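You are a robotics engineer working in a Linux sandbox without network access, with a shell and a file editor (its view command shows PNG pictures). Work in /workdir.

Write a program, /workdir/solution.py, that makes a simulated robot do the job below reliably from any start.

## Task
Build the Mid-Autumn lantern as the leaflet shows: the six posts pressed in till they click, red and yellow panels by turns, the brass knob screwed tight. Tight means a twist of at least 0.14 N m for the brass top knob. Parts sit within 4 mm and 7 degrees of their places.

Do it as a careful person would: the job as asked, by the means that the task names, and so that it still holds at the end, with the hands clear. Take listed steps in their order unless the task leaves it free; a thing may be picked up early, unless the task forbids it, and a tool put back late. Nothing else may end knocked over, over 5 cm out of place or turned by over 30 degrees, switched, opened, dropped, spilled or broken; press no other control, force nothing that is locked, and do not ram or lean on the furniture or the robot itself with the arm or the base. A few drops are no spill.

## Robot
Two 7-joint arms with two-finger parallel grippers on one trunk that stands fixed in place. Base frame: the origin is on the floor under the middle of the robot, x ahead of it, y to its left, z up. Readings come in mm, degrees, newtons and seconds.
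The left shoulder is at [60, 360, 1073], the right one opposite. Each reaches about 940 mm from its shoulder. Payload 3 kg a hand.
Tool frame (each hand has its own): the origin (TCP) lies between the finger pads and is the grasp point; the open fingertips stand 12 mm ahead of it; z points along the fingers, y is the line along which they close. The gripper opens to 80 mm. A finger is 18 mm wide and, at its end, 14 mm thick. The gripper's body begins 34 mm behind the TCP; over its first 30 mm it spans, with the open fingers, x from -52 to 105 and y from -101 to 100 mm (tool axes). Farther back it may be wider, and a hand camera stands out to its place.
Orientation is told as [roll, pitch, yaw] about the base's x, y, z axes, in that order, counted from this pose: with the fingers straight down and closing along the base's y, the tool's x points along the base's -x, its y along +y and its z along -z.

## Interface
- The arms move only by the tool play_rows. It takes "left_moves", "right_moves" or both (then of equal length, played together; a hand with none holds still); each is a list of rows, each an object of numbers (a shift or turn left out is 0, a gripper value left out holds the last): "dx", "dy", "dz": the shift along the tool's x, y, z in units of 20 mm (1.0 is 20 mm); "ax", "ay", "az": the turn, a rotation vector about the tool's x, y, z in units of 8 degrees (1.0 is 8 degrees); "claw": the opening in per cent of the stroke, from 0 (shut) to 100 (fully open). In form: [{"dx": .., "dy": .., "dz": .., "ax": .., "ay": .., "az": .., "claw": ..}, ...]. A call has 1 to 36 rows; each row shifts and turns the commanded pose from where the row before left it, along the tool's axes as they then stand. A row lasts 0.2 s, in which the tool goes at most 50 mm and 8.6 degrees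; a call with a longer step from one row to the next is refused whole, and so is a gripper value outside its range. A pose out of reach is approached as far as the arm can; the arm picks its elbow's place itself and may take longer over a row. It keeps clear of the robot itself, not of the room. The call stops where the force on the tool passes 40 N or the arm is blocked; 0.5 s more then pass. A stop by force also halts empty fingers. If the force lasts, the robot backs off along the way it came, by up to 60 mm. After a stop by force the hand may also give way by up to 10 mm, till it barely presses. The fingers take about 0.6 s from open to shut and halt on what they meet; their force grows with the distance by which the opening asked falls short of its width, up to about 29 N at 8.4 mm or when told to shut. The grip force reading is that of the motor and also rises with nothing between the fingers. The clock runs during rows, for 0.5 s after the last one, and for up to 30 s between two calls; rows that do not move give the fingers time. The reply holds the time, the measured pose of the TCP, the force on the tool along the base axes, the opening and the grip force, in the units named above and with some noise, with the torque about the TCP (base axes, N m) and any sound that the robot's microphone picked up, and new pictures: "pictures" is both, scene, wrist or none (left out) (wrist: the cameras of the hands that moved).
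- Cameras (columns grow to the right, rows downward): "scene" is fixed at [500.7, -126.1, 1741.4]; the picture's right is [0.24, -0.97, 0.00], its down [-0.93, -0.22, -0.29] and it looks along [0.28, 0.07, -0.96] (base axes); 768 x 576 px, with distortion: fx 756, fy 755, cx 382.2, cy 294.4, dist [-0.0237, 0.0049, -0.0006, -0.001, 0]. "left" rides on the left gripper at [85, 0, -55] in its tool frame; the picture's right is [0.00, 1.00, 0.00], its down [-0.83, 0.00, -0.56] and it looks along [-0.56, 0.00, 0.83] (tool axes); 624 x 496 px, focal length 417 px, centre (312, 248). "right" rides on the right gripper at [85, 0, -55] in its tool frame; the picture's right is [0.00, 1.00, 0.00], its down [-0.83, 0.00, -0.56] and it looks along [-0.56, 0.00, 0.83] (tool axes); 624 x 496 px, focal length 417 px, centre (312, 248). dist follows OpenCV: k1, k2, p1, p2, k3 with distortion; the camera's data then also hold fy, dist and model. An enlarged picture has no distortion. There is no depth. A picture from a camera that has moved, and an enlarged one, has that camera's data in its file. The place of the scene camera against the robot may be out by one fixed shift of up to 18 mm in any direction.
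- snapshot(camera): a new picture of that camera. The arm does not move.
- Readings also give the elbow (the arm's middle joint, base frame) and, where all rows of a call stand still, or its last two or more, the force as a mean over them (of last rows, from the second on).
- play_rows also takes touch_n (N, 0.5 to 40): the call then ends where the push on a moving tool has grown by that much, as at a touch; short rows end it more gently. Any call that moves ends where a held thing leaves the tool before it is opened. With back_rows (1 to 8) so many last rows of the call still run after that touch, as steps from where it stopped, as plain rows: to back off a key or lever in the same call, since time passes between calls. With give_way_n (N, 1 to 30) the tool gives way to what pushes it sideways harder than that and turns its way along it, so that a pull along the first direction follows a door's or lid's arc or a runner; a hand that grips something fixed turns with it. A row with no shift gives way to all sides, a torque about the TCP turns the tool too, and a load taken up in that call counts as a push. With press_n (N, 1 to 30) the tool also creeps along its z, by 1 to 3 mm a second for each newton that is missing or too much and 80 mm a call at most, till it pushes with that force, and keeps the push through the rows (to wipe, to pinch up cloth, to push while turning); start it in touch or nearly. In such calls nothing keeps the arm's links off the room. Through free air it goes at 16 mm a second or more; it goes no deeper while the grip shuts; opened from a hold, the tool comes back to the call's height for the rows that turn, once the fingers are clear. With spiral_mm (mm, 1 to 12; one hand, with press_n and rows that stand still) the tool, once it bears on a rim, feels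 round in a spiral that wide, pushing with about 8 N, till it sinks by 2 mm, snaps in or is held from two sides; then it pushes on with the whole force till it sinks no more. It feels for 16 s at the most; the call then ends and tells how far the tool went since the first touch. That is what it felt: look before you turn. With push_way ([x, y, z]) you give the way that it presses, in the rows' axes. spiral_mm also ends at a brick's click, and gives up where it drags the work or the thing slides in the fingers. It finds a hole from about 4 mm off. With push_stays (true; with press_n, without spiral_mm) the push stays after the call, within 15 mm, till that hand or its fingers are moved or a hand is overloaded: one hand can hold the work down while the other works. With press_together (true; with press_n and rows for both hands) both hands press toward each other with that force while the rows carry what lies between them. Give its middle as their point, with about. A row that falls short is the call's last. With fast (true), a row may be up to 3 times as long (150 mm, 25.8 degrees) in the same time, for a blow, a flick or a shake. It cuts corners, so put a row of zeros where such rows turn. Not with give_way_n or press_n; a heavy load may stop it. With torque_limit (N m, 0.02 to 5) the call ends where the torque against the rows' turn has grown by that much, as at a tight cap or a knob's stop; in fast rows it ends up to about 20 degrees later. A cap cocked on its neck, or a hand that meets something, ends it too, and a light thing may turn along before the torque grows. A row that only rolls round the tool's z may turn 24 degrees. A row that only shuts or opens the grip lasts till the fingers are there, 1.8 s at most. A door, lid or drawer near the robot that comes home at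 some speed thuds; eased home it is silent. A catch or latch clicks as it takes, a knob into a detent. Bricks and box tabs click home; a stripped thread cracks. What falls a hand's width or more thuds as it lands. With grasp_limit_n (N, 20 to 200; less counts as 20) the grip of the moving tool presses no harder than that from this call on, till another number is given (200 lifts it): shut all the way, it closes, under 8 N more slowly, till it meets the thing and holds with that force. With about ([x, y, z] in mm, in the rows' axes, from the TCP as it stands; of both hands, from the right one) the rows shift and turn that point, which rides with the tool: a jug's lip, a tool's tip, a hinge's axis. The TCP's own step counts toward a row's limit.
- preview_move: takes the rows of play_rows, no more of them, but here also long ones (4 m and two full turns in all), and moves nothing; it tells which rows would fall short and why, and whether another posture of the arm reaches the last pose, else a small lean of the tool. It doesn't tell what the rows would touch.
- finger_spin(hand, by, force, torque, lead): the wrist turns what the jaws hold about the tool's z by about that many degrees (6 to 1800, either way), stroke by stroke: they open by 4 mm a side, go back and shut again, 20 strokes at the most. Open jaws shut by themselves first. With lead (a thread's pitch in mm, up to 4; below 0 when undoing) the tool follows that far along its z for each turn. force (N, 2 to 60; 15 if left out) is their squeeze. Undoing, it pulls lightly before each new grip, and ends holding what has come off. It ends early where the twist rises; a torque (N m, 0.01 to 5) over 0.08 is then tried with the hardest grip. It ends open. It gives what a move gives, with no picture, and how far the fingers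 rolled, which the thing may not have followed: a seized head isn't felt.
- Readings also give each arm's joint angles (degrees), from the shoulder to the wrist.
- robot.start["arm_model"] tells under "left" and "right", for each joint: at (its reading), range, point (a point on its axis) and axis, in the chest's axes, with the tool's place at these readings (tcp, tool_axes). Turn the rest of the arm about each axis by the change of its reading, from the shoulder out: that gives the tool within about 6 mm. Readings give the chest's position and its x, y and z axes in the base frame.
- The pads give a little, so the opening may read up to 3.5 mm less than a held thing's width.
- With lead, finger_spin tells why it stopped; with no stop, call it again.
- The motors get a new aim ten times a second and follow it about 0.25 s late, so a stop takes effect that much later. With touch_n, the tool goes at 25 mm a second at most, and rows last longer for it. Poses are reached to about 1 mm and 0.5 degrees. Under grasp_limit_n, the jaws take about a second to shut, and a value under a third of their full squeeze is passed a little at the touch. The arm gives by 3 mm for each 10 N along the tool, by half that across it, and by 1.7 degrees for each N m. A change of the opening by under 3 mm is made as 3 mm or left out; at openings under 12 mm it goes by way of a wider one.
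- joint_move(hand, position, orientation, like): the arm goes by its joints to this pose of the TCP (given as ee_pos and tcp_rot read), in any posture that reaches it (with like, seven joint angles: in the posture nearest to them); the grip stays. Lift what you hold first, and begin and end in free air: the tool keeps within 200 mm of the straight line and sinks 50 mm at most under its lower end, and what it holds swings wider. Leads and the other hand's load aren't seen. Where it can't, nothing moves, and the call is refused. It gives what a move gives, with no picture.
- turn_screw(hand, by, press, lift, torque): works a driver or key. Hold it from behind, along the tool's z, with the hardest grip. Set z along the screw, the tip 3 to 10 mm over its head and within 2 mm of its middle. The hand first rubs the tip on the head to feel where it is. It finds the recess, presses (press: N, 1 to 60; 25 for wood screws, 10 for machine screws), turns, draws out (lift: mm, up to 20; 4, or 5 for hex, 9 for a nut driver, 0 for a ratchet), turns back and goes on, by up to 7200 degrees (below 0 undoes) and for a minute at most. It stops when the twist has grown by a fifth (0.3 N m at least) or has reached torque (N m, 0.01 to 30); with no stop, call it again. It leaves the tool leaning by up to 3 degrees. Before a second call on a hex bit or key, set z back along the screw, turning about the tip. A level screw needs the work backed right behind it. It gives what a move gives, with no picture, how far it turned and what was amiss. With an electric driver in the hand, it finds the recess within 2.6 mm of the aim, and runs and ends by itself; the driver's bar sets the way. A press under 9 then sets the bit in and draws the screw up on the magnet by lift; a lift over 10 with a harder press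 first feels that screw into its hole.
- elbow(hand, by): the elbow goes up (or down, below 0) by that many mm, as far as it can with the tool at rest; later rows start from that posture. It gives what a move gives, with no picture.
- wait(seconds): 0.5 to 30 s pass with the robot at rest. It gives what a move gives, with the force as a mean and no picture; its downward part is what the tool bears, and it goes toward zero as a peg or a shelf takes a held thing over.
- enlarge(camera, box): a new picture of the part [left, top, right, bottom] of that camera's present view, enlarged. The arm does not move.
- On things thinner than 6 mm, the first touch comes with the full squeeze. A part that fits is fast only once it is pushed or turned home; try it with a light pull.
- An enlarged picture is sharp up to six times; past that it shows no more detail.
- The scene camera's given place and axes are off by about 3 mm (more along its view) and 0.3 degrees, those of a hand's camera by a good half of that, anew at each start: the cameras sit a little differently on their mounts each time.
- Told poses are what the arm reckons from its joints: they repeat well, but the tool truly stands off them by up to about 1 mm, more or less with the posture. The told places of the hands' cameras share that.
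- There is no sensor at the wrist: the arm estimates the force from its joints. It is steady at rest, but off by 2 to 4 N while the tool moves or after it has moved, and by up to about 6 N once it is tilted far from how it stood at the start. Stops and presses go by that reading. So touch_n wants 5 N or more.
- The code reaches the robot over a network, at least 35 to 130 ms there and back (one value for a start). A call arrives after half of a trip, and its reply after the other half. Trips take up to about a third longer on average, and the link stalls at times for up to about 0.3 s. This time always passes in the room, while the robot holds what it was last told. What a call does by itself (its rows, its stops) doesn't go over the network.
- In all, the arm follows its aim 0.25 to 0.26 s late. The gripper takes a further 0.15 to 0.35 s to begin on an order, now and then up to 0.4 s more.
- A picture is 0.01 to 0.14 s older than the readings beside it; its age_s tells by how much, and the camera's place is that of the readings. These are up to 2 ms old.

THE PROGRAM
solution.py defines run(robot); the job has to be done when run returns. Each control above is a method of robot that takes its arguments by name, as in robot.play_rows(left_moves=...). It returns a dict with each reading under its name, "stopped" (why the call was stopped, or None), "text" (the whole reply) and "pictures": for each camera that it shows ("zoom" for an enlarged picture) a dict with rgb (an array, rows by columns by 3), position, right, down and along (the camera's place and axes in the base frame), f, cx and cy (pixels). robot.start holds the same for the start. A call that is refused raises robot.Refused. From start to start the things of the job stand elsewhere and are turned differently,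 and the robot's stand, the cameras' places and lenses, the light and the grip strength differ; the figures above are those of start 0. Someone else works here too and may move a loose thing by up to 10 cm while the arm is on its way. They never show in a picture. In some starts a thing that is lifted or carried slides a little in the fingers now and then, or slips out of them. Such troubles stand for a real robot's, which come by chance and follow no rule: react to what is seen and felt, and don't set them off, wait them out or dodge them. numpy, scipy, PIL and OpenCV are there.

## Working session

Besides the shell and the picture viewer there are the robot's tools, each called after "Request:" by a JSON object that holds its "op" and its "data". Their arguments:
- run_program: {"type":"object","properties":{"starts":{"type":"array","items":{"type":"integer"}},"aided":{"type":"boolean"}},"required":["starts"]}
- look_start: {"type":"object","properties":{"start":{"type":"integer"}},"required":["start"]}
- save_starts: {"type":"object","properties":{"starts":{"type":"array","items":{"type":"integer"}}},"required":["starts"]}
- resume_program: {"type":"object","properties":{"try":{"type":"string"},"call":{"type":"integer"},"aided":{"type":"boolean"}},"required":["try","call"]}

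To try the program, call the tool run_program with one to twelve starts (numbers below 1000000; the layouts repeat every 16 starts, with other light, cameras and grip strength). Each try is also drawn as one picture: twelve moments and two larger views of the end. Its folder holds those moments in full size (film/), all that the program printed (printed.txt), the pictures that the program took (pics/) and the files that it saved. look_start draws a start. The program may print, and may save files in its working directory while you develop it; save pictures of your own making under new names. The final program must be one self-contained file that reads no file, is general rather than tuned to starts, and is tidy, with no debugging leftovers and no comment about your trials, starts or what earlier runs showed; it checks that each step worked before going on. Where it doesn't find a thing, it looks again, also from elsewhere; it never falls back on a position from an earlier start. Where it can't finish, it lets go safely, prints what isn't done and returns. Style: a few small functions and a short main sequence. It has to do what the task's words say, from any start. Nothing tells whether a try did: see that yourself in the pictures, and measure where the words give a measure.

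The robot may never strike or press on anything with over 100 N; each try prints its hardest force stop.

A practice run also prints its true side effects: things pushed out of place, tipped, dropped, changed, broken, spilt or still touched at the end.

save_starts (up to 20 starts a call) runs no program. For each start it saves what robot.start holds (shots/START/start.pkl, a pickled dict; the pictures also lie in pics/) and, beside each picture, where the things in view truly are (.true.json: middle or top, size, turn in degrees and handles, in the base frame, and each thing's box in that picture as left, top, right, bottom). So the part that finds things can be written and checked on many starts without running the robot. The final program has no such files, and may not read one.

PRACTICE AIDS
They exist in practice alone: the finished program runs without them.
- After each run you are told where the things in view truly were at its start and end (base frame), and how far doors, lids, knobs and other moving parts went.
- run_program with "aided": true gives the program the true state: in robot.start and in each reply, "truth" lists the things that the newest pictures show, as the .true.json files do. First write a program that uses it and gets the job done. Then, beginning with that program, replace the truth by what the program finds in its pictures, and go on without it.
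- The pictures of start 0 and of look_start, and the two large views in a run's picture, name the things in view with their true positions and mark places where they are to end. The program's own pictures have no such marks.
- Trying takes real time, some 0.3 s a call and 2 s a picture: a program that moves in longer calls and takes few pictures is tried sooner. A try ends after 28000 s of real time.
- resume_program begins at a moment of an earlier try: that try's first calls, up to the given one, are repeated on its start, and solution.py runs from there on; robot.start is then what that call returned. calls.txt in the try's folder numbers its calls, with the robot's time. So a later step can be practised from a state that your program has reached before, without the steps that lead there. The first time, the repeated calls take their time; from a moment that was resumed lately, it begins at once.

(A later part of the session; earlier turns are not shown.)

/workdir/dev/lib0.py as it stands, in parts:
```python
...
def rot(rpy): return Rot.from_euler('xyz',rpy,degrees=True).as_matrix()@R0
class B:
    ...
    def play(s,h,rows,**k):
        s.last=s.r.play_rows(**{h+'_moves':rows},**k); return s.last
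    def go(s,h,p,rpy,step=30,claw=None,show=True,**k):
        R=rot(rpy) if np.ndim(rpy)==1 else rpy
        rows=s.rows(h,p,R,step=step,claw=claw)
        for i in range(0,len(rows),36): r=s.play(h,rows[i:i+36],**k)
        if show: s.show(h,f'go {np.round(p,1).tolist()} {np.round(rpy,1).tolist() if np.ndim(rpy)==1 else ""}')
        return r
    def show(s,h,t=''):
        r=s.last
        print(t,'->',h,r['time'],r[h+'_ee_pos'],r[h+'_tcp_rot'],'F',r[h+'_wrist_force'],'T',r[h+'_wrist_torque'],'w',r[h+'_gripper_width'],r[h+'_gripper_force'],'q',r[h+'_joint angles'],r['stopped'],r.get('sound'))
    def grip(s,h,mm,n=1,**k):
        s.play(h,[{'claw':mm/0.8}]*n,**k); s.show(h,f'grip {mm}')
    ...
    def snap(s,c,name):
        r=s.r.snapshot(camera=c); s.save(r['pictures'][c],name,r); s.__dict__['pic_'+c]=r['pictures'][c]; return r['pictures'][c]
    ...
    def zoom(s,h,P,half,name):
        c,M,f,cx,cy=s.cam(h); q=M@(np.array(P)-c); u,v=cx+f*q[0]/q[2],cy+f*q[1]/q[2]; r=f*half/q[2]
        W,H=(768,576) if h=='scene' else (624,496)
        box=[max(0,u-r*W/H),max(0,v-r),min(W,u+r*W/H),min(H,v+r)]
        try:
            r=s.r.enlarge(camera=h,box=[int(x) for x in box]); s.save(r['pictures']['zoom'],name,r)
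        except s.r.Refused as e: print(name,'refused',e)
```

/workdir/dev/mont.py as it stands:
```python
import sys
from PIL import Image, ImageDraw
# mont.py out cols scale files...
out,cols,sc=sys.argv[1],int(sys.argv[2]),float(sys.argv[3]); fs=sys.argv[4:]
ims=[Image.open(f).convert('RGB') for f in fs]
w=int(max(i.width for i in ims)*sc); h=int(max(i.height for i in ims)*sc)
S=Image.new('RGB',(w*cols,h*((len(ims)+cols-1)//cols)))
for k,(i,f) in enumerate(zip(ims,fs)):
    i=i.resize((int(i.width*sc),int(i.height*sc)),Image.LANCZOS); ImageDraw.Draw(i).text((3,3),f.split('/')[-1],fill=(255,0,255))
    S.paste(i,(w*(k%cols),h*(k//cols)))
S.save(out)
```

View /workdir/tmp/m1.png

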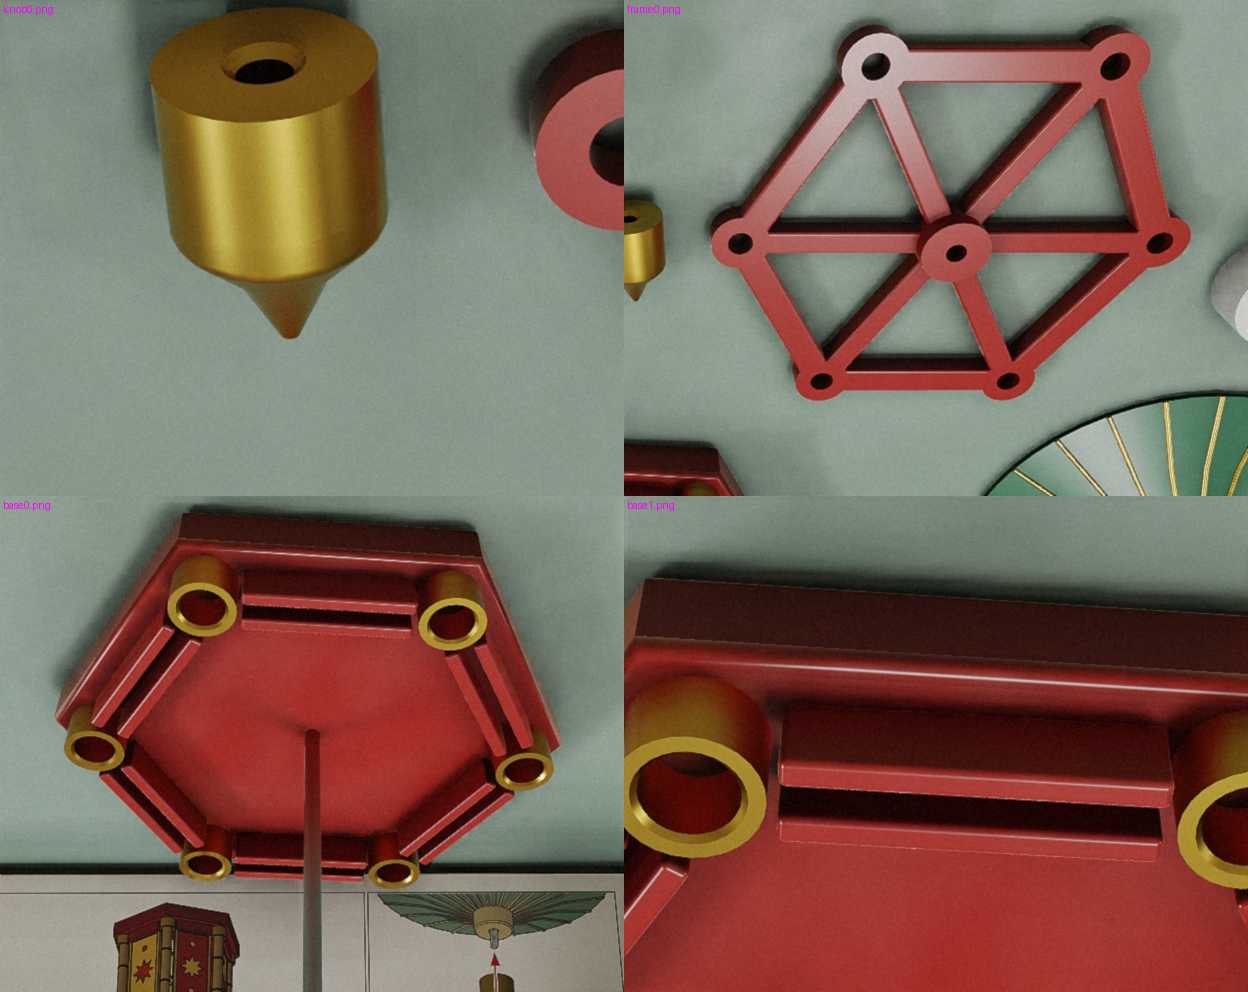

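View /workdir/tmp/m2.png

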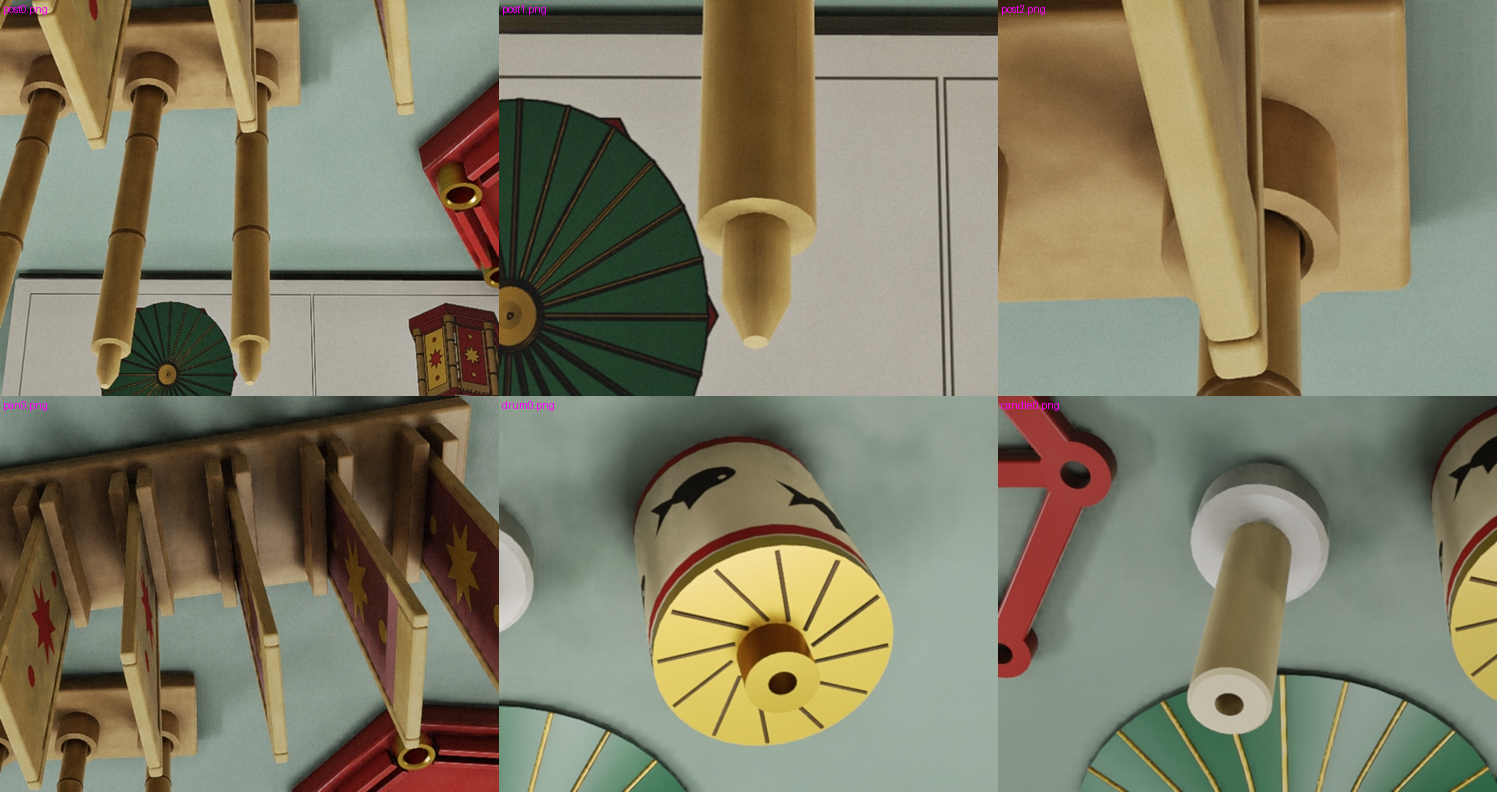

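View /workdir/tmp/m3.png

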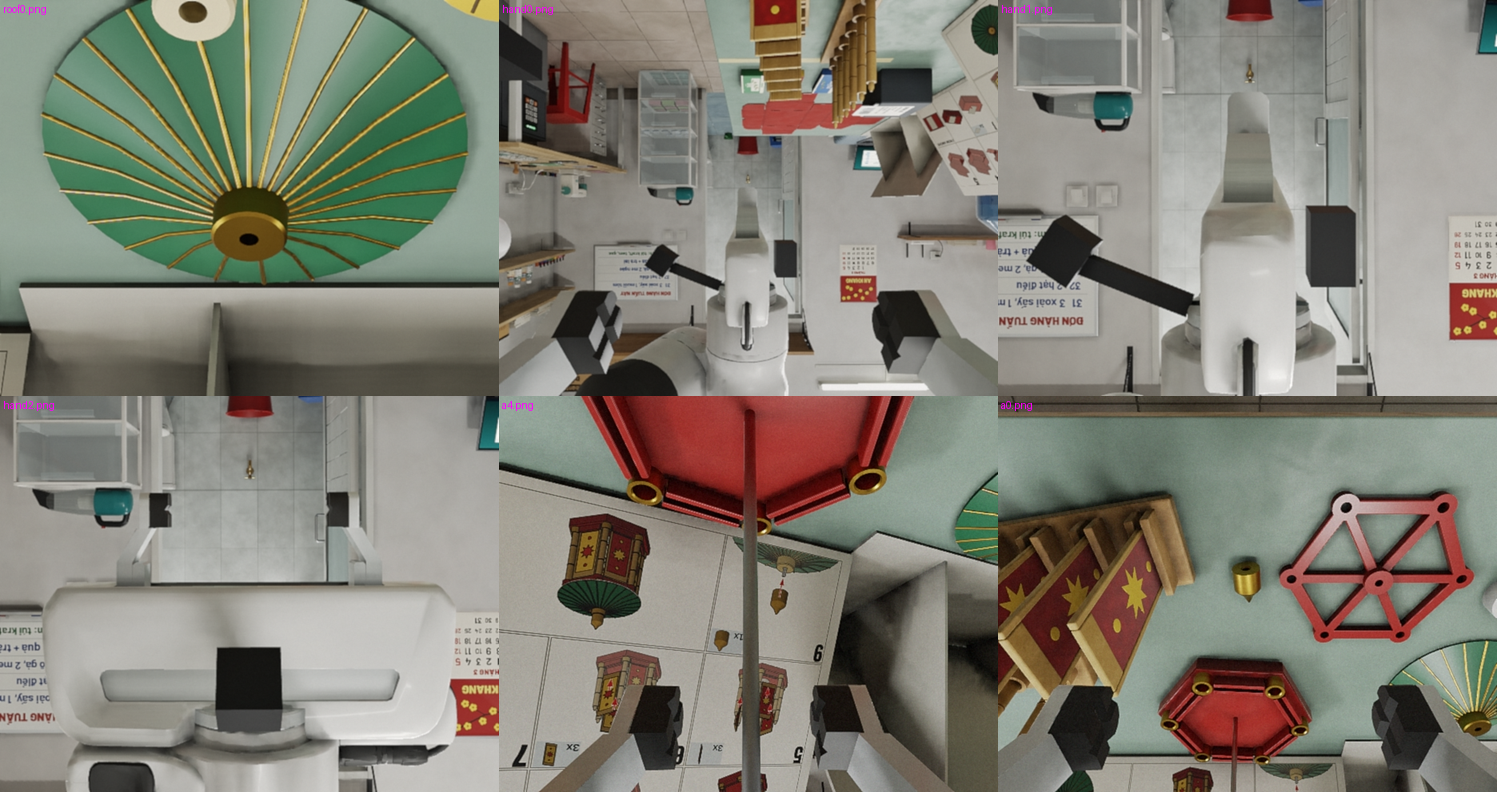

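```bash
cd /workdir; cat > dev/e2.py <<'EOF'
def run(robot):
    b=B(robot)
    b.go('right',[600,-150,1000],[0,0,0])
    b.go('left',[600,120,1040],[0,-55,-90])
    b.go('right',[600,-150,1000],[0,0,80])
    b.zoom('left',[600,-150,1040],100,'hand2')
    b.go('right',[600,-150,1000],[0,0,0],claw=10)
    b.go('right',[600,-150,1000],[0,0,-90],claw=10)
    b.zoom('left',[600,-150,1010],30,'hand3')
    b.zoom('right',[600,-150,1000],30,'hand4')
    b.go('right',[600,-150,1000],[0,0,0])
    b.zoom('left',[600,-150,1010],30,'hand5')
    b.go('left',[600,250,1040],[0,0,0])
    b.go('right',[700,-90,1000],[0,-45,22])
    b.go('right',[790,-55,880],[0,-45,22],claw=40)
    b.go('right',[824,-41,850],[0,-45,22],claw=40,touch_n=8)
    b.grip('right',0)
    b.snap('right','a4')
    r=robot.wait(seconds=1); b.last=r; b.show('right')
    b.go('right',[824,-41,865],[0,-45,22],step=3)
    r=robot.wait(seconds=1); b.last=r; b.show('right')
    b.snap('scene','a5')
    b.go('right',[770,-50,865],[0,-45,22],step=5)
    b.go('right',[770,-50,845],[0,-45,22],step=2,touch_n=6)
    b.grip('right',40)
    b.go('right',[730,-70,900],[0,-45,22])
    b.snap('scene','a6')
EOF
cat dev/lib0.py dev/e2.py > solution.py
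```

```text
(no output)
```

Request:
{"op": "run_program", "data": {"starts": [0]}}

```text
start 0: the program ran to its end; ended at 44 s after 25 calls; force stops 0; side effects: none; picture: runs/004_start0/film.png
truly, at the start (base frame, mm): lantern base middle [824.0, -41.0, 822.0], turned -94.0 degrees; red silk panel middle [626.0, -97.0, 790.0], turned 9.0 degrees; yellow silk panel middle [644.0, -207.0, 790.0], turned 9.0 degrees; red silk panel middle [632.0, -132.0, 790.0], turned 9.0 degrees; shadow drum middle [664.0, 267.0, 759.0], turned 13.0 degrees; yellow silk panel middle [650.0, -244.0, 790.0], turned 9.0 degrees; red silk panel middle [638.0, -169.0, 790.0], turned 9.0 degrees; yellow silk panel middle [657.0, -284.0, 790.0], turned 9.0 degrees; green lantern roof middle [805.0, 195.0, 741.0], turned -90.0 degrees; electric candle middle [674.0, 192.0, 762.0], turned 8.0 degrees; six-sided top frame middle [655.0, 75.0, 727.0], turned -90.0 degrees; bamboo post middle [755.0, -202.0, 797.0], turned 3.0 degrees; bamboo post middle [757.0, -244.0, 797.0], turned 3.0 degrees; bamboo post middle [759.0, -286.0, 797.0], turned 3.0 degrees; bamboo post middle [761.0, -328.0, 797.0], turned 3.0 degrees; bamboo post middle [763.0, -370.0, 797.0], turned 3.0 degrees
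truly, at the end (base frame, mm): lantern base middle [773.0, -49.0, 822.0], turned -94.0 degrees; yellow silk panel middle [644.0, -207.0, 790.0], turned 9.0 degrees; shadow drum middle [664.0, 267.0, 759.0], turned 13.0 degrees; yellow silk panel middle [650.0, -244.0, 790.0], turned 9.0 degrees; yellow silk panel middle [657.0, -284.0, 790.0], turned 9.0 degrees; green lantern roof middle [805.0, 195.0, 741.0], turned -90.0 degrees; electric candle middle [674.0, 192.0, 762.0], turned 8.0 degrees; six-sided top frame middle [655.0, 75.0, 727.0], turned -90.0 degrees; bamboo post middle [755.0, -202.0, 797.0], turned 3.0 degrees; bamboo post middle [757.0, -244.0, 797.0], turned 3.0 degrees; bamboo post middle [759.0, -286.0, 797.0], turned 3.0 degrees; bamboo post middle [761.0, -328.0, 797.0], turned 3.0 degrees; bamboo post middle [763.0, -370.0, 797.0], turned 3.0 degrees; bamboo post middle [765.0, -412.0, 797.0], turned 3.0 degrees; brass top knob middle [659.0, -28.0, 731.0], turned 5.0 degrees; panel rack middle [641.0, -189.0, 736.0], turned -81.0 degrees
.9 [600.1, 250.4, 1040.5] [0.0, -0.2, 0.0] F [0.4, 1.3, -1.5] T [0.0, 0.02, 0.1] w 79.9 0.2 q [3.2, 2.3, 8.4, 120.5, -0.5, 57.1, 11.8] None None
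go [700, -90, 1000] [0, -45, 22] -> right 25.2 [700.5, -89.6, 999.6] [0.1, -45.0, 22.2] F [-0.7, -0.1, 0.1] T [0.11, -0.22, 0.12] w 10.4 0.1 q [21.9, 20.9, -3.3, 120.7, -26.7, -7.2, 25.0] None None
go [790, -55, 880] [0, -45, 22] -> right 27.0 [789.6, -55.5, 879.9] [0.0, -44.9, 22.2] F [-0.2, 0.1, 1.0] T [0.13, -0.09, 0.08] w 40.3 0.1 q [21.9, 47.8, -3.1, 94.9, -23.5, -8.3, 23.3] None None
go [824, -41, 850] [0, -45, 22] -> right 29.8 [821.4, -42.8, 856.5] [0.3, -45.5, 21.5] F [0.4, -0.7, 1.7] T [0.13, 0.1, 0.15] w 40.3 0.2 q [20.8, 55.9, -1.3, 83.5, -22.4, -5.3, 22.1] stopped in row 2 (right hand): the force on the tool changed by as much as was asked; the commanded pose now lies on the row's line, as far along as the tool got None
grip 0 -> right 31.2 [821.0, -42.8, 856.6] [0.2, -45.6, 21.6] F [0.9, -0.3, 1.1] T [0.08, 0.09, 0.17] w 4.7 29.3 q [21.1, 55.9, -1.7, 83.7, -22.3, -5.7, 22.2] None None
 -> right 33.1 [821.1, -42.9, 856.6] [0.2, -45.7, 21.6] F [1.1, -0.5, 0.9] T [0.1, 0.11, 0.14] w 4.7 28.9 q [21.1, 55.9, -1.7, 83.7, -22.3, -5.7, 22.2] None None
go [824, -41, 865] [0, -45, 22] -> right 34.5 [824.7, -40.1, 865.2] [-0.3, -44.5, 22.0] F [1.0, 0.3, -2.5] T [0.0, -0.09, 0.1] w 4.7 28.8 q [20.2, 55.2, -0.2, 82.7, -22.5, -2.6, 21.3] None None
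 -> right 36.2 [824.6, -40.1, 864.9] [-0.3, -44.5, 21.9] F [0.9, 0.5, -2.4] T [0.02, -0.08, 0.05] w 4.7 28.8 q [20.2, 55.3, -0.2, 82.7, -22.5, -2.7, 21.3] None None
go [770, -50, 865] [0, -45, 22] -> right 39.5 [770.6, -50.9, 865.3] [0.2, -45.1, 22.1] F [1.0, 1.4, -2.2] T [0.16, 0.07, 0.06] w 4.7 29.2 q [26.3, 47.6, -7.2, 98.6, -21.6, -12.1, 24.4] None None
go [770, -50, 845] [0, -45, 22] -> right 41.6 [769.9, -50.4, 857.2] [0.2, -45.3, 22.1] F [-0.6, 1.6, -0.1] T [-0.06, -0.16, -0.11] w 4.7 29.6 q [26.9, 48.7, -7.9, 98.3, -21.0, -13.0, 24.5] stopped in row 8 (right hand): the force on the tool changed by as much as was asked; the commanded pose now lies on the row's line, as far along as the tool got None
grip 40 -> right 42.8 [769.6, -50.4, 857.6] [0.2, -45.4, 22.1] F [-1.2, 1.4, 3.0] T [-0.1, -0.08, -0.12] w 39.6 0.0 q [27.1, 48.7, -8.0, 98.4, -20.9, -13.2, 24.5] None None
go [730, -70, 900] [0, -45, 22] -> right 44.0 [730.1, -69.5, 899.2] [-0.1, -44.8, 22.0] F [1.1, 0.6, 1.7] T [0.02, -0.03, 0.03] w 39.6 0.1 q [29.7, 37.8, -10.8, 111.3, -21.0, -14.6, 24.4] None None
```

```bash
cd /workdir/runs/004_start0; python3 ../../dev/mont.py ../../tmp/m1.png 3 0.8 hand2.png hand3.png hand4.png hand5.png a4.png a5.png
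```

```text
(no output)
```

View /workdir/tmp/m1.png

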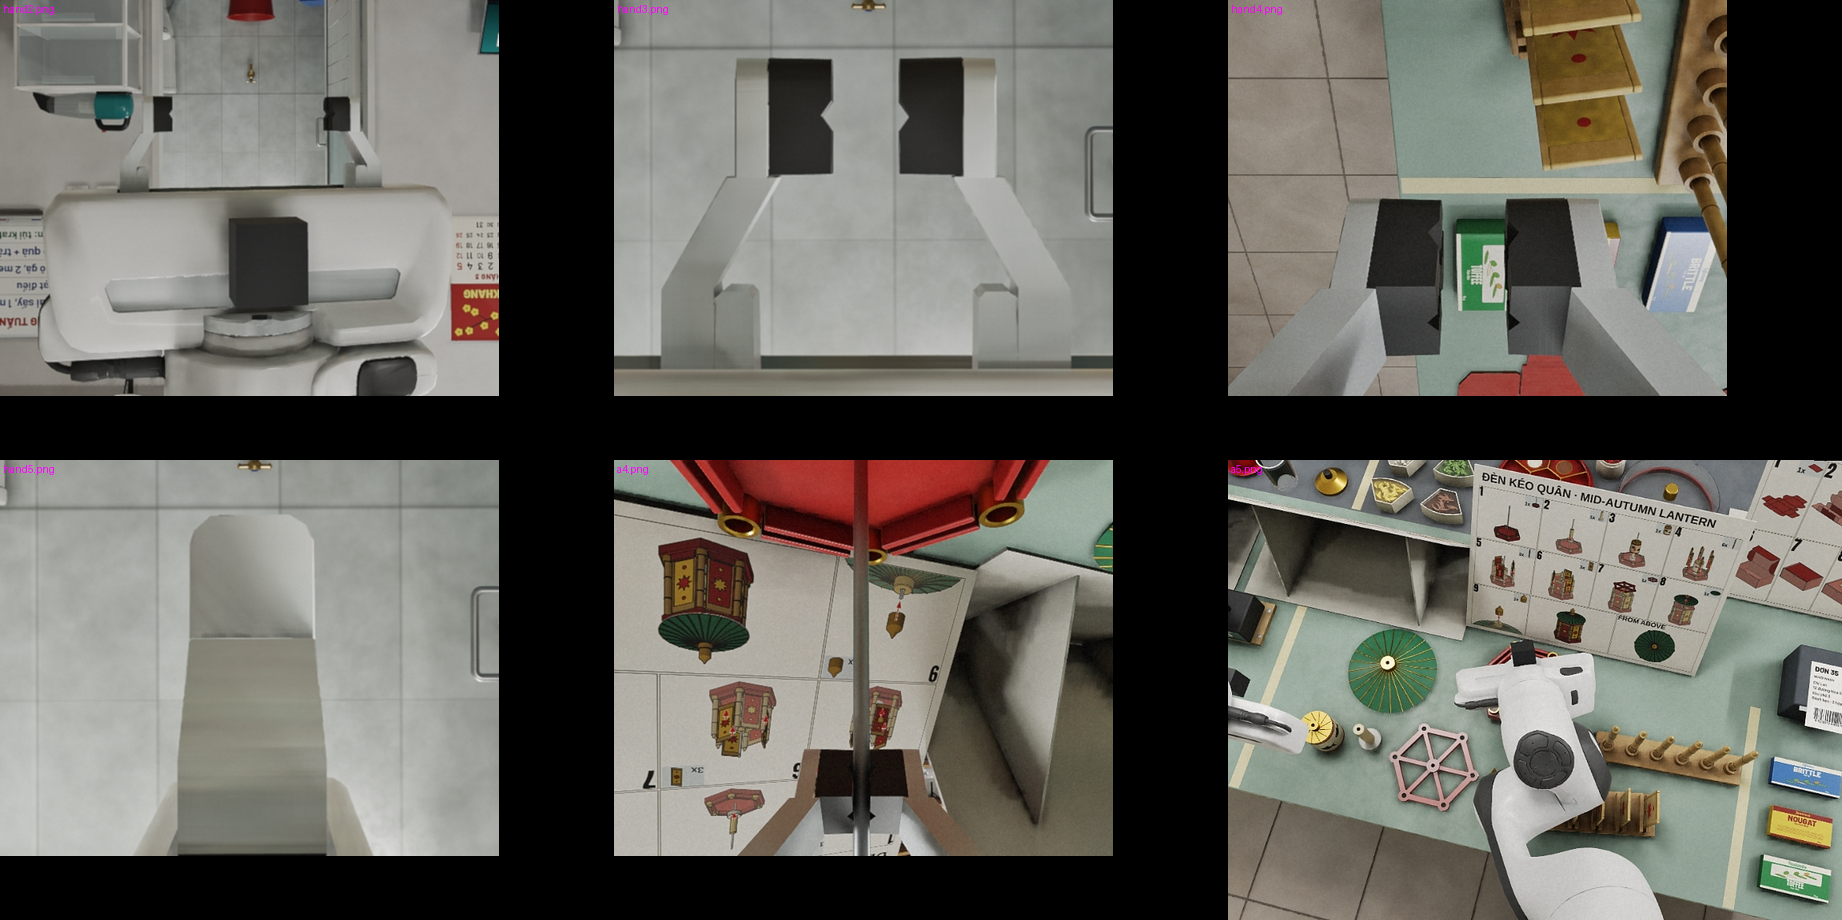

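```bash
cd /workdir; cat > dev/e3.py <<'EOF'
def run(robot):
    b=B(robot)
    b.go('left',[560,330,1050],[0,0,0])
    def view(h,P,dist,tilt,yaw,name,half,extra=()):
        R=rot([0,-tilt,yaw]); a=R@[-.5625,0,.8268]
        p=np.array(P)-a*dist-R@[85,0,-55]
        b.go(h,p,R,show=False); b.play(h,[{}]*3); b.show(h,name)
        b.zoom(h,P,half,name)
        for i,(Q,hh) in enumerate(extra): b.zoom(h,Q,hh,f'{name}_{i}')
    b.go('right',[600,-150,1020],[0,0,0])
    view('right',[824,-41,750],330,0,20,'baseA',85)
    view('right',[824,-41,750],330,0,70,'baseB',85)
    view('right',[824,-41,750],330,0,-30,'baseC',85)
    view('right',[824,-41,830],290,25,20,'baseD',110,[([824,-41,915],22),([824,-41,745],30)])
    view('right',[760,-41,750],280,-15,0,'baseE',45,[([760,-41,750],22)])
    view('right',[659,-28,731],250,-20,0,'knobA',22)
    view('right',[655,75,730],280,-15,30,'frameA',80,[([655,75,730],25)])
    view('right',[659,-28,731],250,0,60,'knobB',22)
    b.go('right',[600,-150,1020],[0,0,0])
    view('right',[757,-244,810],260,15,0,'postA',70,[([757,-244,852],20),([757,-244,745],25)])
    view('right',[641,-189,790],330,-15,10,'rackA',130,[([638,-169,840],30)])
    view('right',[657,-284,790],250,15,80,'rackB',75)
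    b.go('right',[560,-330,1050],[0,0,0])
    view('left',[674,192,765],250,10,-20,'candleA',50)
    view('left',[674,192,765],280,-15,0,'candleB',40)
    view('left',[664,267,765],250,10,-20,'drumA',50)
    view('left',[664,267,765],280,-15,0,'drumB',40)
    view('left',[805,195,745],280,0,0,'roofA',80,[([805,195,755],22)])
    view('left',[805,195,745],260,20,-50,'roofB',80,[([805,195,755],22)])
    view('left',[655,75,730],280,10,-40,'frameB',80,[([655,75,730],25)])
    b.go('left',[560,330,1050],[0,0,0])
    # fine positioning
    b.go('right',[680,-20,950],[0,0,0])
    for i in range(4): b.go('right',[680,-20,950],[0,0,0])
    for d in ([1,0,0],[0,1,0],[-1,0,0],[0,-1,0],[0,0,-20],[0,0,-3],[0,0,-3],[.5,0,0],[0,.5,0],[0,0,-3],[0,0,-10],[0,0,0]):
        d=np.array(d)/20
        b.play('right',[dict(dx=-float(d[0]),dy=float(d[1]),dz=-float(d[2]))]); b.show('right',str(d*20))
    b.last=robot.wait(seconds=2); b.show('right')
EOF
cat dev/lib0.py dev/e3.py > solution.py
```

```text
(no output)
```

Request:
{"op": "run_program", "data": {"starts": [0]}}

```text
start 0: the program ran to its end; ended at 101 s after 87 calls; force stops 0; side effects: none; picture: runs/005_start0/film.png
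truly, at the start (base frame, mm): lantern base middle [824.0, -41.0, 822.0], turned -94.0 degrees; red silk panel middle [626.0, -97.0, 790.0], turned 9.0 degrees; yellow silk panel middle [644.0, -207.0, 790.0], turned 9.0 degrees; red silk panel middle [632.0, -132.0, 790.0], turned 9.0 degrees; shadow drum middle [664.0, 267.0, 759.0], turned 13.0 degrees; yellow silk panel middle [650.0, -244.0, 790.0], turned 9.0 degrees; red silk panel middle [638.0, -169.0, 790.0], turned 9.0 degrees; yellow silk panel middle [657.0, -284.0, 790.0], turned 9.0 degrees; green lantern roof middle [805.0, 195.0, 741.0], turned -90.0 degrees; electric candle middle [674.0, 192.0, 762.0], turned 8.0 degrees; six-sided top frame middle [655.0, 75.0, 727.0], turned -90.0 degrees; bamboo post middle [755.0, -202.0, 797.0], turned 3.0 degrees; bamboo post middle [757.0, -244.0, 797.0], turned 3.0 degrees; bamboo post middle [759.0, -286.0, 797.0], turned 3.0 degrees; bamboo post middle [761.0, -328.0, 797.0], turned 3.0 degrees; bamboo post middle [763.0, -370.0, 797.0], turned 3.0 degrees
truly, at the end (base frame, mm): lantern base middle [824.0, -41.0, 822.0], turned -94.0 degrees; red silk panel middle [626.0, -97.0, 790.0], turned 9.0 degrees; yellow silk panel middle [644.0, -207.0, 790.0], turned 9.0 degrees; red silk panel middle [632.0, -132.0, 790.0], turned 9.0 degrees; shadow drum middle [664.0, 267.0, 759.0], turned 13.0 degrees; yellow silk panel middle [650.0, -244.0, 790.0], turned 9.0 degrees; red silk panel middle [638.0, -169.0, 790.0], turned 9.0 degrees; yellow silk panel middle [657.0, -284.0, 790.0], turned 9.0 degrees; green lantern roof middle [805.0, 195.0, 741.0], turned -90.0 degrees; electric candle middle [674.0, 192.0, 762.0], turned 8.0 degrees; six-sided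 top frame middle [655.0, 75.0, 727.0], turned -90.0 degrees; bamboo post middle [755.0, -202.0, 797.0], turned 3.0 degrees; bamboo post middle [757.0, -244.0, 797.0], turned 3.0 degrees; bamboo post middle [759.0, -286.0, 797.0], turned 3.0 degrees; bamboo post middle [761.0, -328.0, 797.0], turned 3.0 degrees; bamboo post middle [763.0, -370.0, 797.0], turned 3.0 degrees
 37.4, 23.9, 85.6, -16.3, 60.6, 37.7] None None
go [680, -20, 950] [0, 0, 0] -> right 88.5 [679.3, -19.9, 949.2] [0.1, -0.3, 0.0] F [0.0, -1.0, 1.4] T [0.0, 0.0, -0.11] w 79.9 0.0 q [9.9, 36.9, 23.9, 86.7, -16.4, 59.5, 37.9] None None
[1. 0. 0.] -> right 89.3 [680.4, -20.2, 949.1] [0.1, -0.3, 0.0] F [-0.6, -0.9, 1.2] T [0.0, -0.14, -0.01] w 79.9 0.1 q [10.0, 37.1, 23.8, 86.3, -16.4, 59.7, 37.8] None None
[0. 1. 0.] -> right 90.1 [680.1, -19.3, 949.0] [0.1, -0.3, 0.0] F [-0.5, -1.4, 1.0] T [0.07, -0.09, -0.03] w 79.9 0.1 q [10.1, 37.2, 23.8, 86.3, -16.5, 59.7, 37.9] None None
[-1.  0.  0.] -> right 91.0 [679.5, -19.2, 949.3] [0.1, -0.3, 0.0] F [0.0, -1.0, 0.6] T [0.05, -0.09, -0.05] w 79.9 0.0 q [10.0, 37.0, 23.8, 86.6, -16.4, 59.5, 37.9] None None
[ 0. -1.  0.] -> right 91.8 [679.6, -20.5, 949.2] [0.1, -0.3, 0.0] F [0.0, -0.7, 0.8] T [0.0, -0.05, -0.13] w 79.9 0.0 q [9.9, 36.9, 23.8, 86.7, -16.4, 59.5, 37.8] None None
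[  0.   0. -20.] -> right 92.5 [679.6, -19.9, 929.7] [0.2, -0.3, 0.0] F [1.0, -2.1, 1.5] T [0.26, 0.13, -0.04] w 79.9 0.0 q [10.3, 38.4, 23.3, 87.3, -16.9, 57.5, 38.1] None None
[ 0.  0. -3.] -> right 93.4 [679.5, -20.3, 925.7] [0.1, -0.3, 0.0] F [1.3, -2.2, 2.7] T [0.28, 0.1, -0.01] w 79.9 0.1 q [10.3, 38.6, 23.2, 87.4, -17.0, 57.1, 38.2] None None
[ 0.  0. -3.] -> right 94.2 [679.6, -20.4, 922.9] [0.1, -0.3, 0.0] F [1.3, -1.5, 2.7] T [0.15, 0.06, -0.06] w 79.9 0.1 q [10.4, 38.8, 23.1, 87.5, -17.1, 56.8, 38.2] None None
[0.5 0.  0. ] -> right 95.0 [679.6, -20.5, 923.1] [0.1, -0.3, 0.0] F [1.2, -1.5, 2.6] T [0.14, 0.06, -0.07] w 79.9 0.0 q [10.4, 38.8, 23.1, 87.5, -17.1, 56.8, 38.2] None None
[0.  0.5 0. ] -> right 95.8 [679.6, -20.5, 923.0] [0.1, -0.3, 0.0] F [1.3, -1.6, 2.6] T [0.15, 0.06, -0.08] w 79.9 0.1 q [10.4, 38.8, 23.1, 87.5, -17.1, 56.8, 38.2] None None
[ 0.  0. -3.] -> right 96.6 [680.1, -19.9, 919.3] [0.1, -0.3, 0.0] F [1.0, -1.0, 2.6] T [0.12, 0.04, -0.07] w 79.9 0.1 q [10.5, 39.2, 23.0, 87.4, -17.2, 56.6, 38.3] None None
[  0.   0. -10.] -> right 97.5 [680.3, -19.7, 910.8] [0.1, -0.3, 0.0] F [0.6, -0.3, 1.6] T [-0.02, 0.04, -0.06] w 79.9 0.0 q [10.7, 39.9, 22.7, 87.6, -17.5, 55.7, 38.4] None None
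[0. 0. 0.] -> right 98.2 [680.3, -19.9, 910.5] [0.1, -0.3, 0.0] F [0.6, -0.4, 1.4] T [-0.02, 0.04, -0.07] w 79.9 0.0 q [10.6, 39.9, 22.7, 87.6, -17.5, 55.7, 38.4] None None
 -> right 100.9 [680.3, -19.9, 910.5] [0.1, -0.3, 0.0] F [0.6, -0.4, 1.4] T [-0.01, 0.03, -0.07] w 79.9 0.0 q [10.6, 39.9, 22.7, 87.6, -17.5, 55.7, 38.4] None None
```

```bash
cd /workdir/runs/005_start0; cut -c1-150 printed.txt | head -28; python3 ../../dev/mont.py ../../tmp/m1.png 4 0.7 baseA.png baseD.png baseD_0.png baseE_0.png knobB.png frameA_0.png postA_0.png rackA.png rackB.png candleA.png drumA.png roofB.png
```

```text
go [560, 330, 1050] [0, 0, 0] -> left 1.8 [559.8, 330.3, 1049.8] [-0.1, 0.0, 0.0] F [-0.2, 0.8, -1.6] T [-0.01, -0.04, -0.02] w 79.9 0.0 q [4.1, -6.7,
go [600, -150, 1020] [0, 0, 0] -> right 3.8 [600.3, -149.2, 1020.5] [-0.1, 0.1, 0.0] F [-0.1, -2.1, -0.3] T [0.2, 0.01, -0.07] w 79.9 0.1 q [8.4, 8.6,
baseA -> right 8.3 [729.4, -76.2, 967.9] [0.1, -0.2, 19.9] F [-0.2, -0.6, 1.0] T [0.08, -0.02, -0.1] w 79.9 0.0 q [12.4, 38.4, 14.2, 79.0, -9.8, 63.6,
baseB -> right 12.2 [789.3, -135.8, 967.3] [0.2, 0.0, 69.9] F [-1.2, 0.6, 1.2] T [0.05, -0.08, -0.13] w 79.9 0.1 q [4.8, 48.4, 20.2, 63.1, -15.7, 71.1
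baseC -> right 17.3 [736.5, 9.5, 967.1] [-0.1, 0.0, -29.7] F [1.1, -2.0, 0.8] T [0.22, 0.14, -0.1] w 79.9 0.1 q [25.6, 49.2, 5.2, 59.3, -4.3, 71.7, 60
baseD -> right 21.1 [683.8, -91.1, 965.2] [-0.3, -25.1, 19.8] F [-0.1, 0.3, 0.2] T [-0.12, 0.04, 0.12] w 79.9 0.0 q [12.3, 21.2, 10.8, 115.7, -15.3, 1
baseE -> right 25.8 [735.2, -41.0, 939.0] [0.0, 15.2, 0.2] F [-0.5, -0.3, -0.4] T [0.05, -0.19, -0.11] w 79.9 0.0 q [19.3, 62.6, 11.1, 38.0, -3.4, 93.
knobA -> right 29.1 [659.7, -27.9, 892.0] [0.0, 19.8, 0.2] F [1.5, -0.2, -1.2] T [-0.03, 0.16, -0.08] w 79.9 0.1 q [17.7, 47.9, 13.1, 71.8, -0.6, 78.7
frameA -> right 32.3 [634.2, 63.1, 919.9] [0.1, 15.1, 29.9] F [0.6, -1.0, 0.9] T [-0.07, 0.03, 0.05] w 79.9 0.0 q [26.2, 51.2, 16.2, 62.2, -10.4, 83.1
knobB -> right 36.0 [629.9, -76.5, 882.6] [0.1, -0.4, 59.7] F [0.2, 0.3, 1.0] T [-0.03, 0.05, 0.03] w 79.9 0.1 q [5.4, 30.8, 22.6, 107.5, -15.9, 44.6,
go [600, -150, 1020] [0, 0, 0] -> right 38.7 [601.1, -149.9, 1019.5] [0.0, 0.2, 0.2] F [-0.6, 0.7, 0.4] T [-0.17, -0.13, -0.08] w 79.9 0.0 q [5.4, 9.0
postA -> right 41.6 [656.9, -243.3, 949.6] [-0.3, -15.3, 0.2] F [-0.3, 1.9, 0.9] T [-0.15, 0.07, -0.03] w 79.9 0.2 q [1.2, 13.9, 10.0, 124.8, -12.0, 2
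rackA -> right 45.5 [601.1, -196.3, 1026.4] [0.3, 15.3, 10.1] F [0.0, 0.0, 0.5] T [-0.05, 0.04, -0.15] w 79.9 0.0 q [1.9, 14.7, 15.7, 104.3, -1.7, 76.
rackB -> right 50.2 [641.0, -375.8, 923.3] [-0.2, -15.0, 80.0] F [1.2, 0.7, 2.5] T [-0.16, 0.14, 0.07] w 79.9 0.1 q [-21.8, 17.1, 17.9, 121.2, 14.7, 4
go [560, -330, 1050] [0, 0, 0] -> right 53.5 [559.9, -329.2, 1049.1] [-0.4, 0.0, 0.0] F [1.3, 0.8, -1.1] T [0.02, 0.18, 0.05] w 79.9 0.0 q [-13.1, -6.
candleA -> left 56.7 [597.3, 220.2, 904.6] [0.1, -9.8, -19.9] F [0.6, 1.7, 0.3] T [-0.27, 0.05, 0.09] w 79.9 0.0 q [9.6, 12.4, 4.8, 133.2, -0.3, 24.6,
candleB -> left 59.8 [650.1, 191.7, 954.9] [-0.3, 14.7, -0.1] F [-1.6, -0.3, 0.7] T [0.11, -0.18, 0.19] w 79.9 0.1 q [12.1, 26.1, 3.1, 97.5, 2.8, 70.6
drumA -> left 63.0 [587.9, 295.5, 905.3] [-0.2, -9.6, -20.1] F [-0.6, 0.0, -0.5] T [0.13, 0.03, 0.19] w 79.9 0.0 q [3.5, 9.3, 3.3, 137.6, 4.6, 23.9, -
drumB -> left 66.1 [638.3, 266.6, 954.8] [0.0, 14.8, 0.0] F [0.4, 1.0, -0.8] T [0.01, 0.1, 0.2] w 79.9 0.0 q [7.8, 21.8, 0.9, 104.2, 2.0, 68.7, 7.7] N
roofA -> left 69.2 [733.2, 194.7, 921.4] [0.2, -0.2, 0.2] F [1.2, 0.4, 0.5] T [-0.11, 0.25, 0.15] w 79.9 0.1 q [12.8, 34.2, 1.2, 92.1, -1.2, 53.6, 14.
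roofB -> left 73.3 [733.3, 281.8, 874.5] [-0.1, -19.9, -49.9] F [0.3, 0.3, -0.4] T [0.03, 0.08, 0.09] w 79.9 0.0 q [-15.2, 33.9, 21.6, 108.9, 6.8, 25.
frameB -> left 77.4 [576.4, 141.5, 890.9] [0.0, -10.1, -40.4] F [-0.9, 0.8, -0.8] T [-0.01, -0.07, 0.12] w 79.9 0.1 q [7.3, 15.4, 14.9, 132.1, -1.5, 2
go [560, 330, 1050] [0, 0, 0] -> left 80.5 [559.6, 329.8, 1050.0] [0.0, 0.1, 0.2] F [0.7, 0.9, -1.1] T [-0.04, 0.2, 0.07] w 79.9 0.1 q [-2.1, -6.7, 5.
go [680, -20, 950] [0, 0, 0] -> right 84.3 [679.8, -20.4, 950.6] [0.0, 0.2, 0.0] F [0.5, -1.0, 0.9] T [0.02, 0.01, -0.01] w 79.9 0.0 q [9.9, 37.2, 24.
go [680, -20, 950] [0, 0, 0] -> right 85.2 [680.4, -19.8, 950.7] [0.1, -0.3, 0.0] F [0.0, -1.1, 1.1] T [-0.09, 0.05, 0.02] w 79.9 0.0 q [9.9, 37.1, 23
go [680, -20, 950] [0, 0, 0] -> right 86.0 [679.6, -20.6, 949.7] [0.0, 0.2, 0.0] F [0.7, -1.2, 1.9] T [0.11, 0.19, -0.13] w 79.9 0.2 q [9.9, 37.2, 23.
go [680, -20, 950] [0, 0, 0] -> right 86.9 [680.6, -19.0, 950.4] [0.0, 0.2, 0.0] F [0.2, -1.6, 1.2] T [0.19, 0.1, -0.15] w 79.9 0.1 q [10.1, 37.4, 23.
go [680, -20, 950] [0, 0, 0] -> right 88.5 [679.3, -19.9, 949.2] [0.1, -0.3, 0.0] F [0.0, -1.0, 1.4] T [0.0, 0.0, -0.11] w 79.9 0.0 q [9.9, 36.9, 23.9
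```

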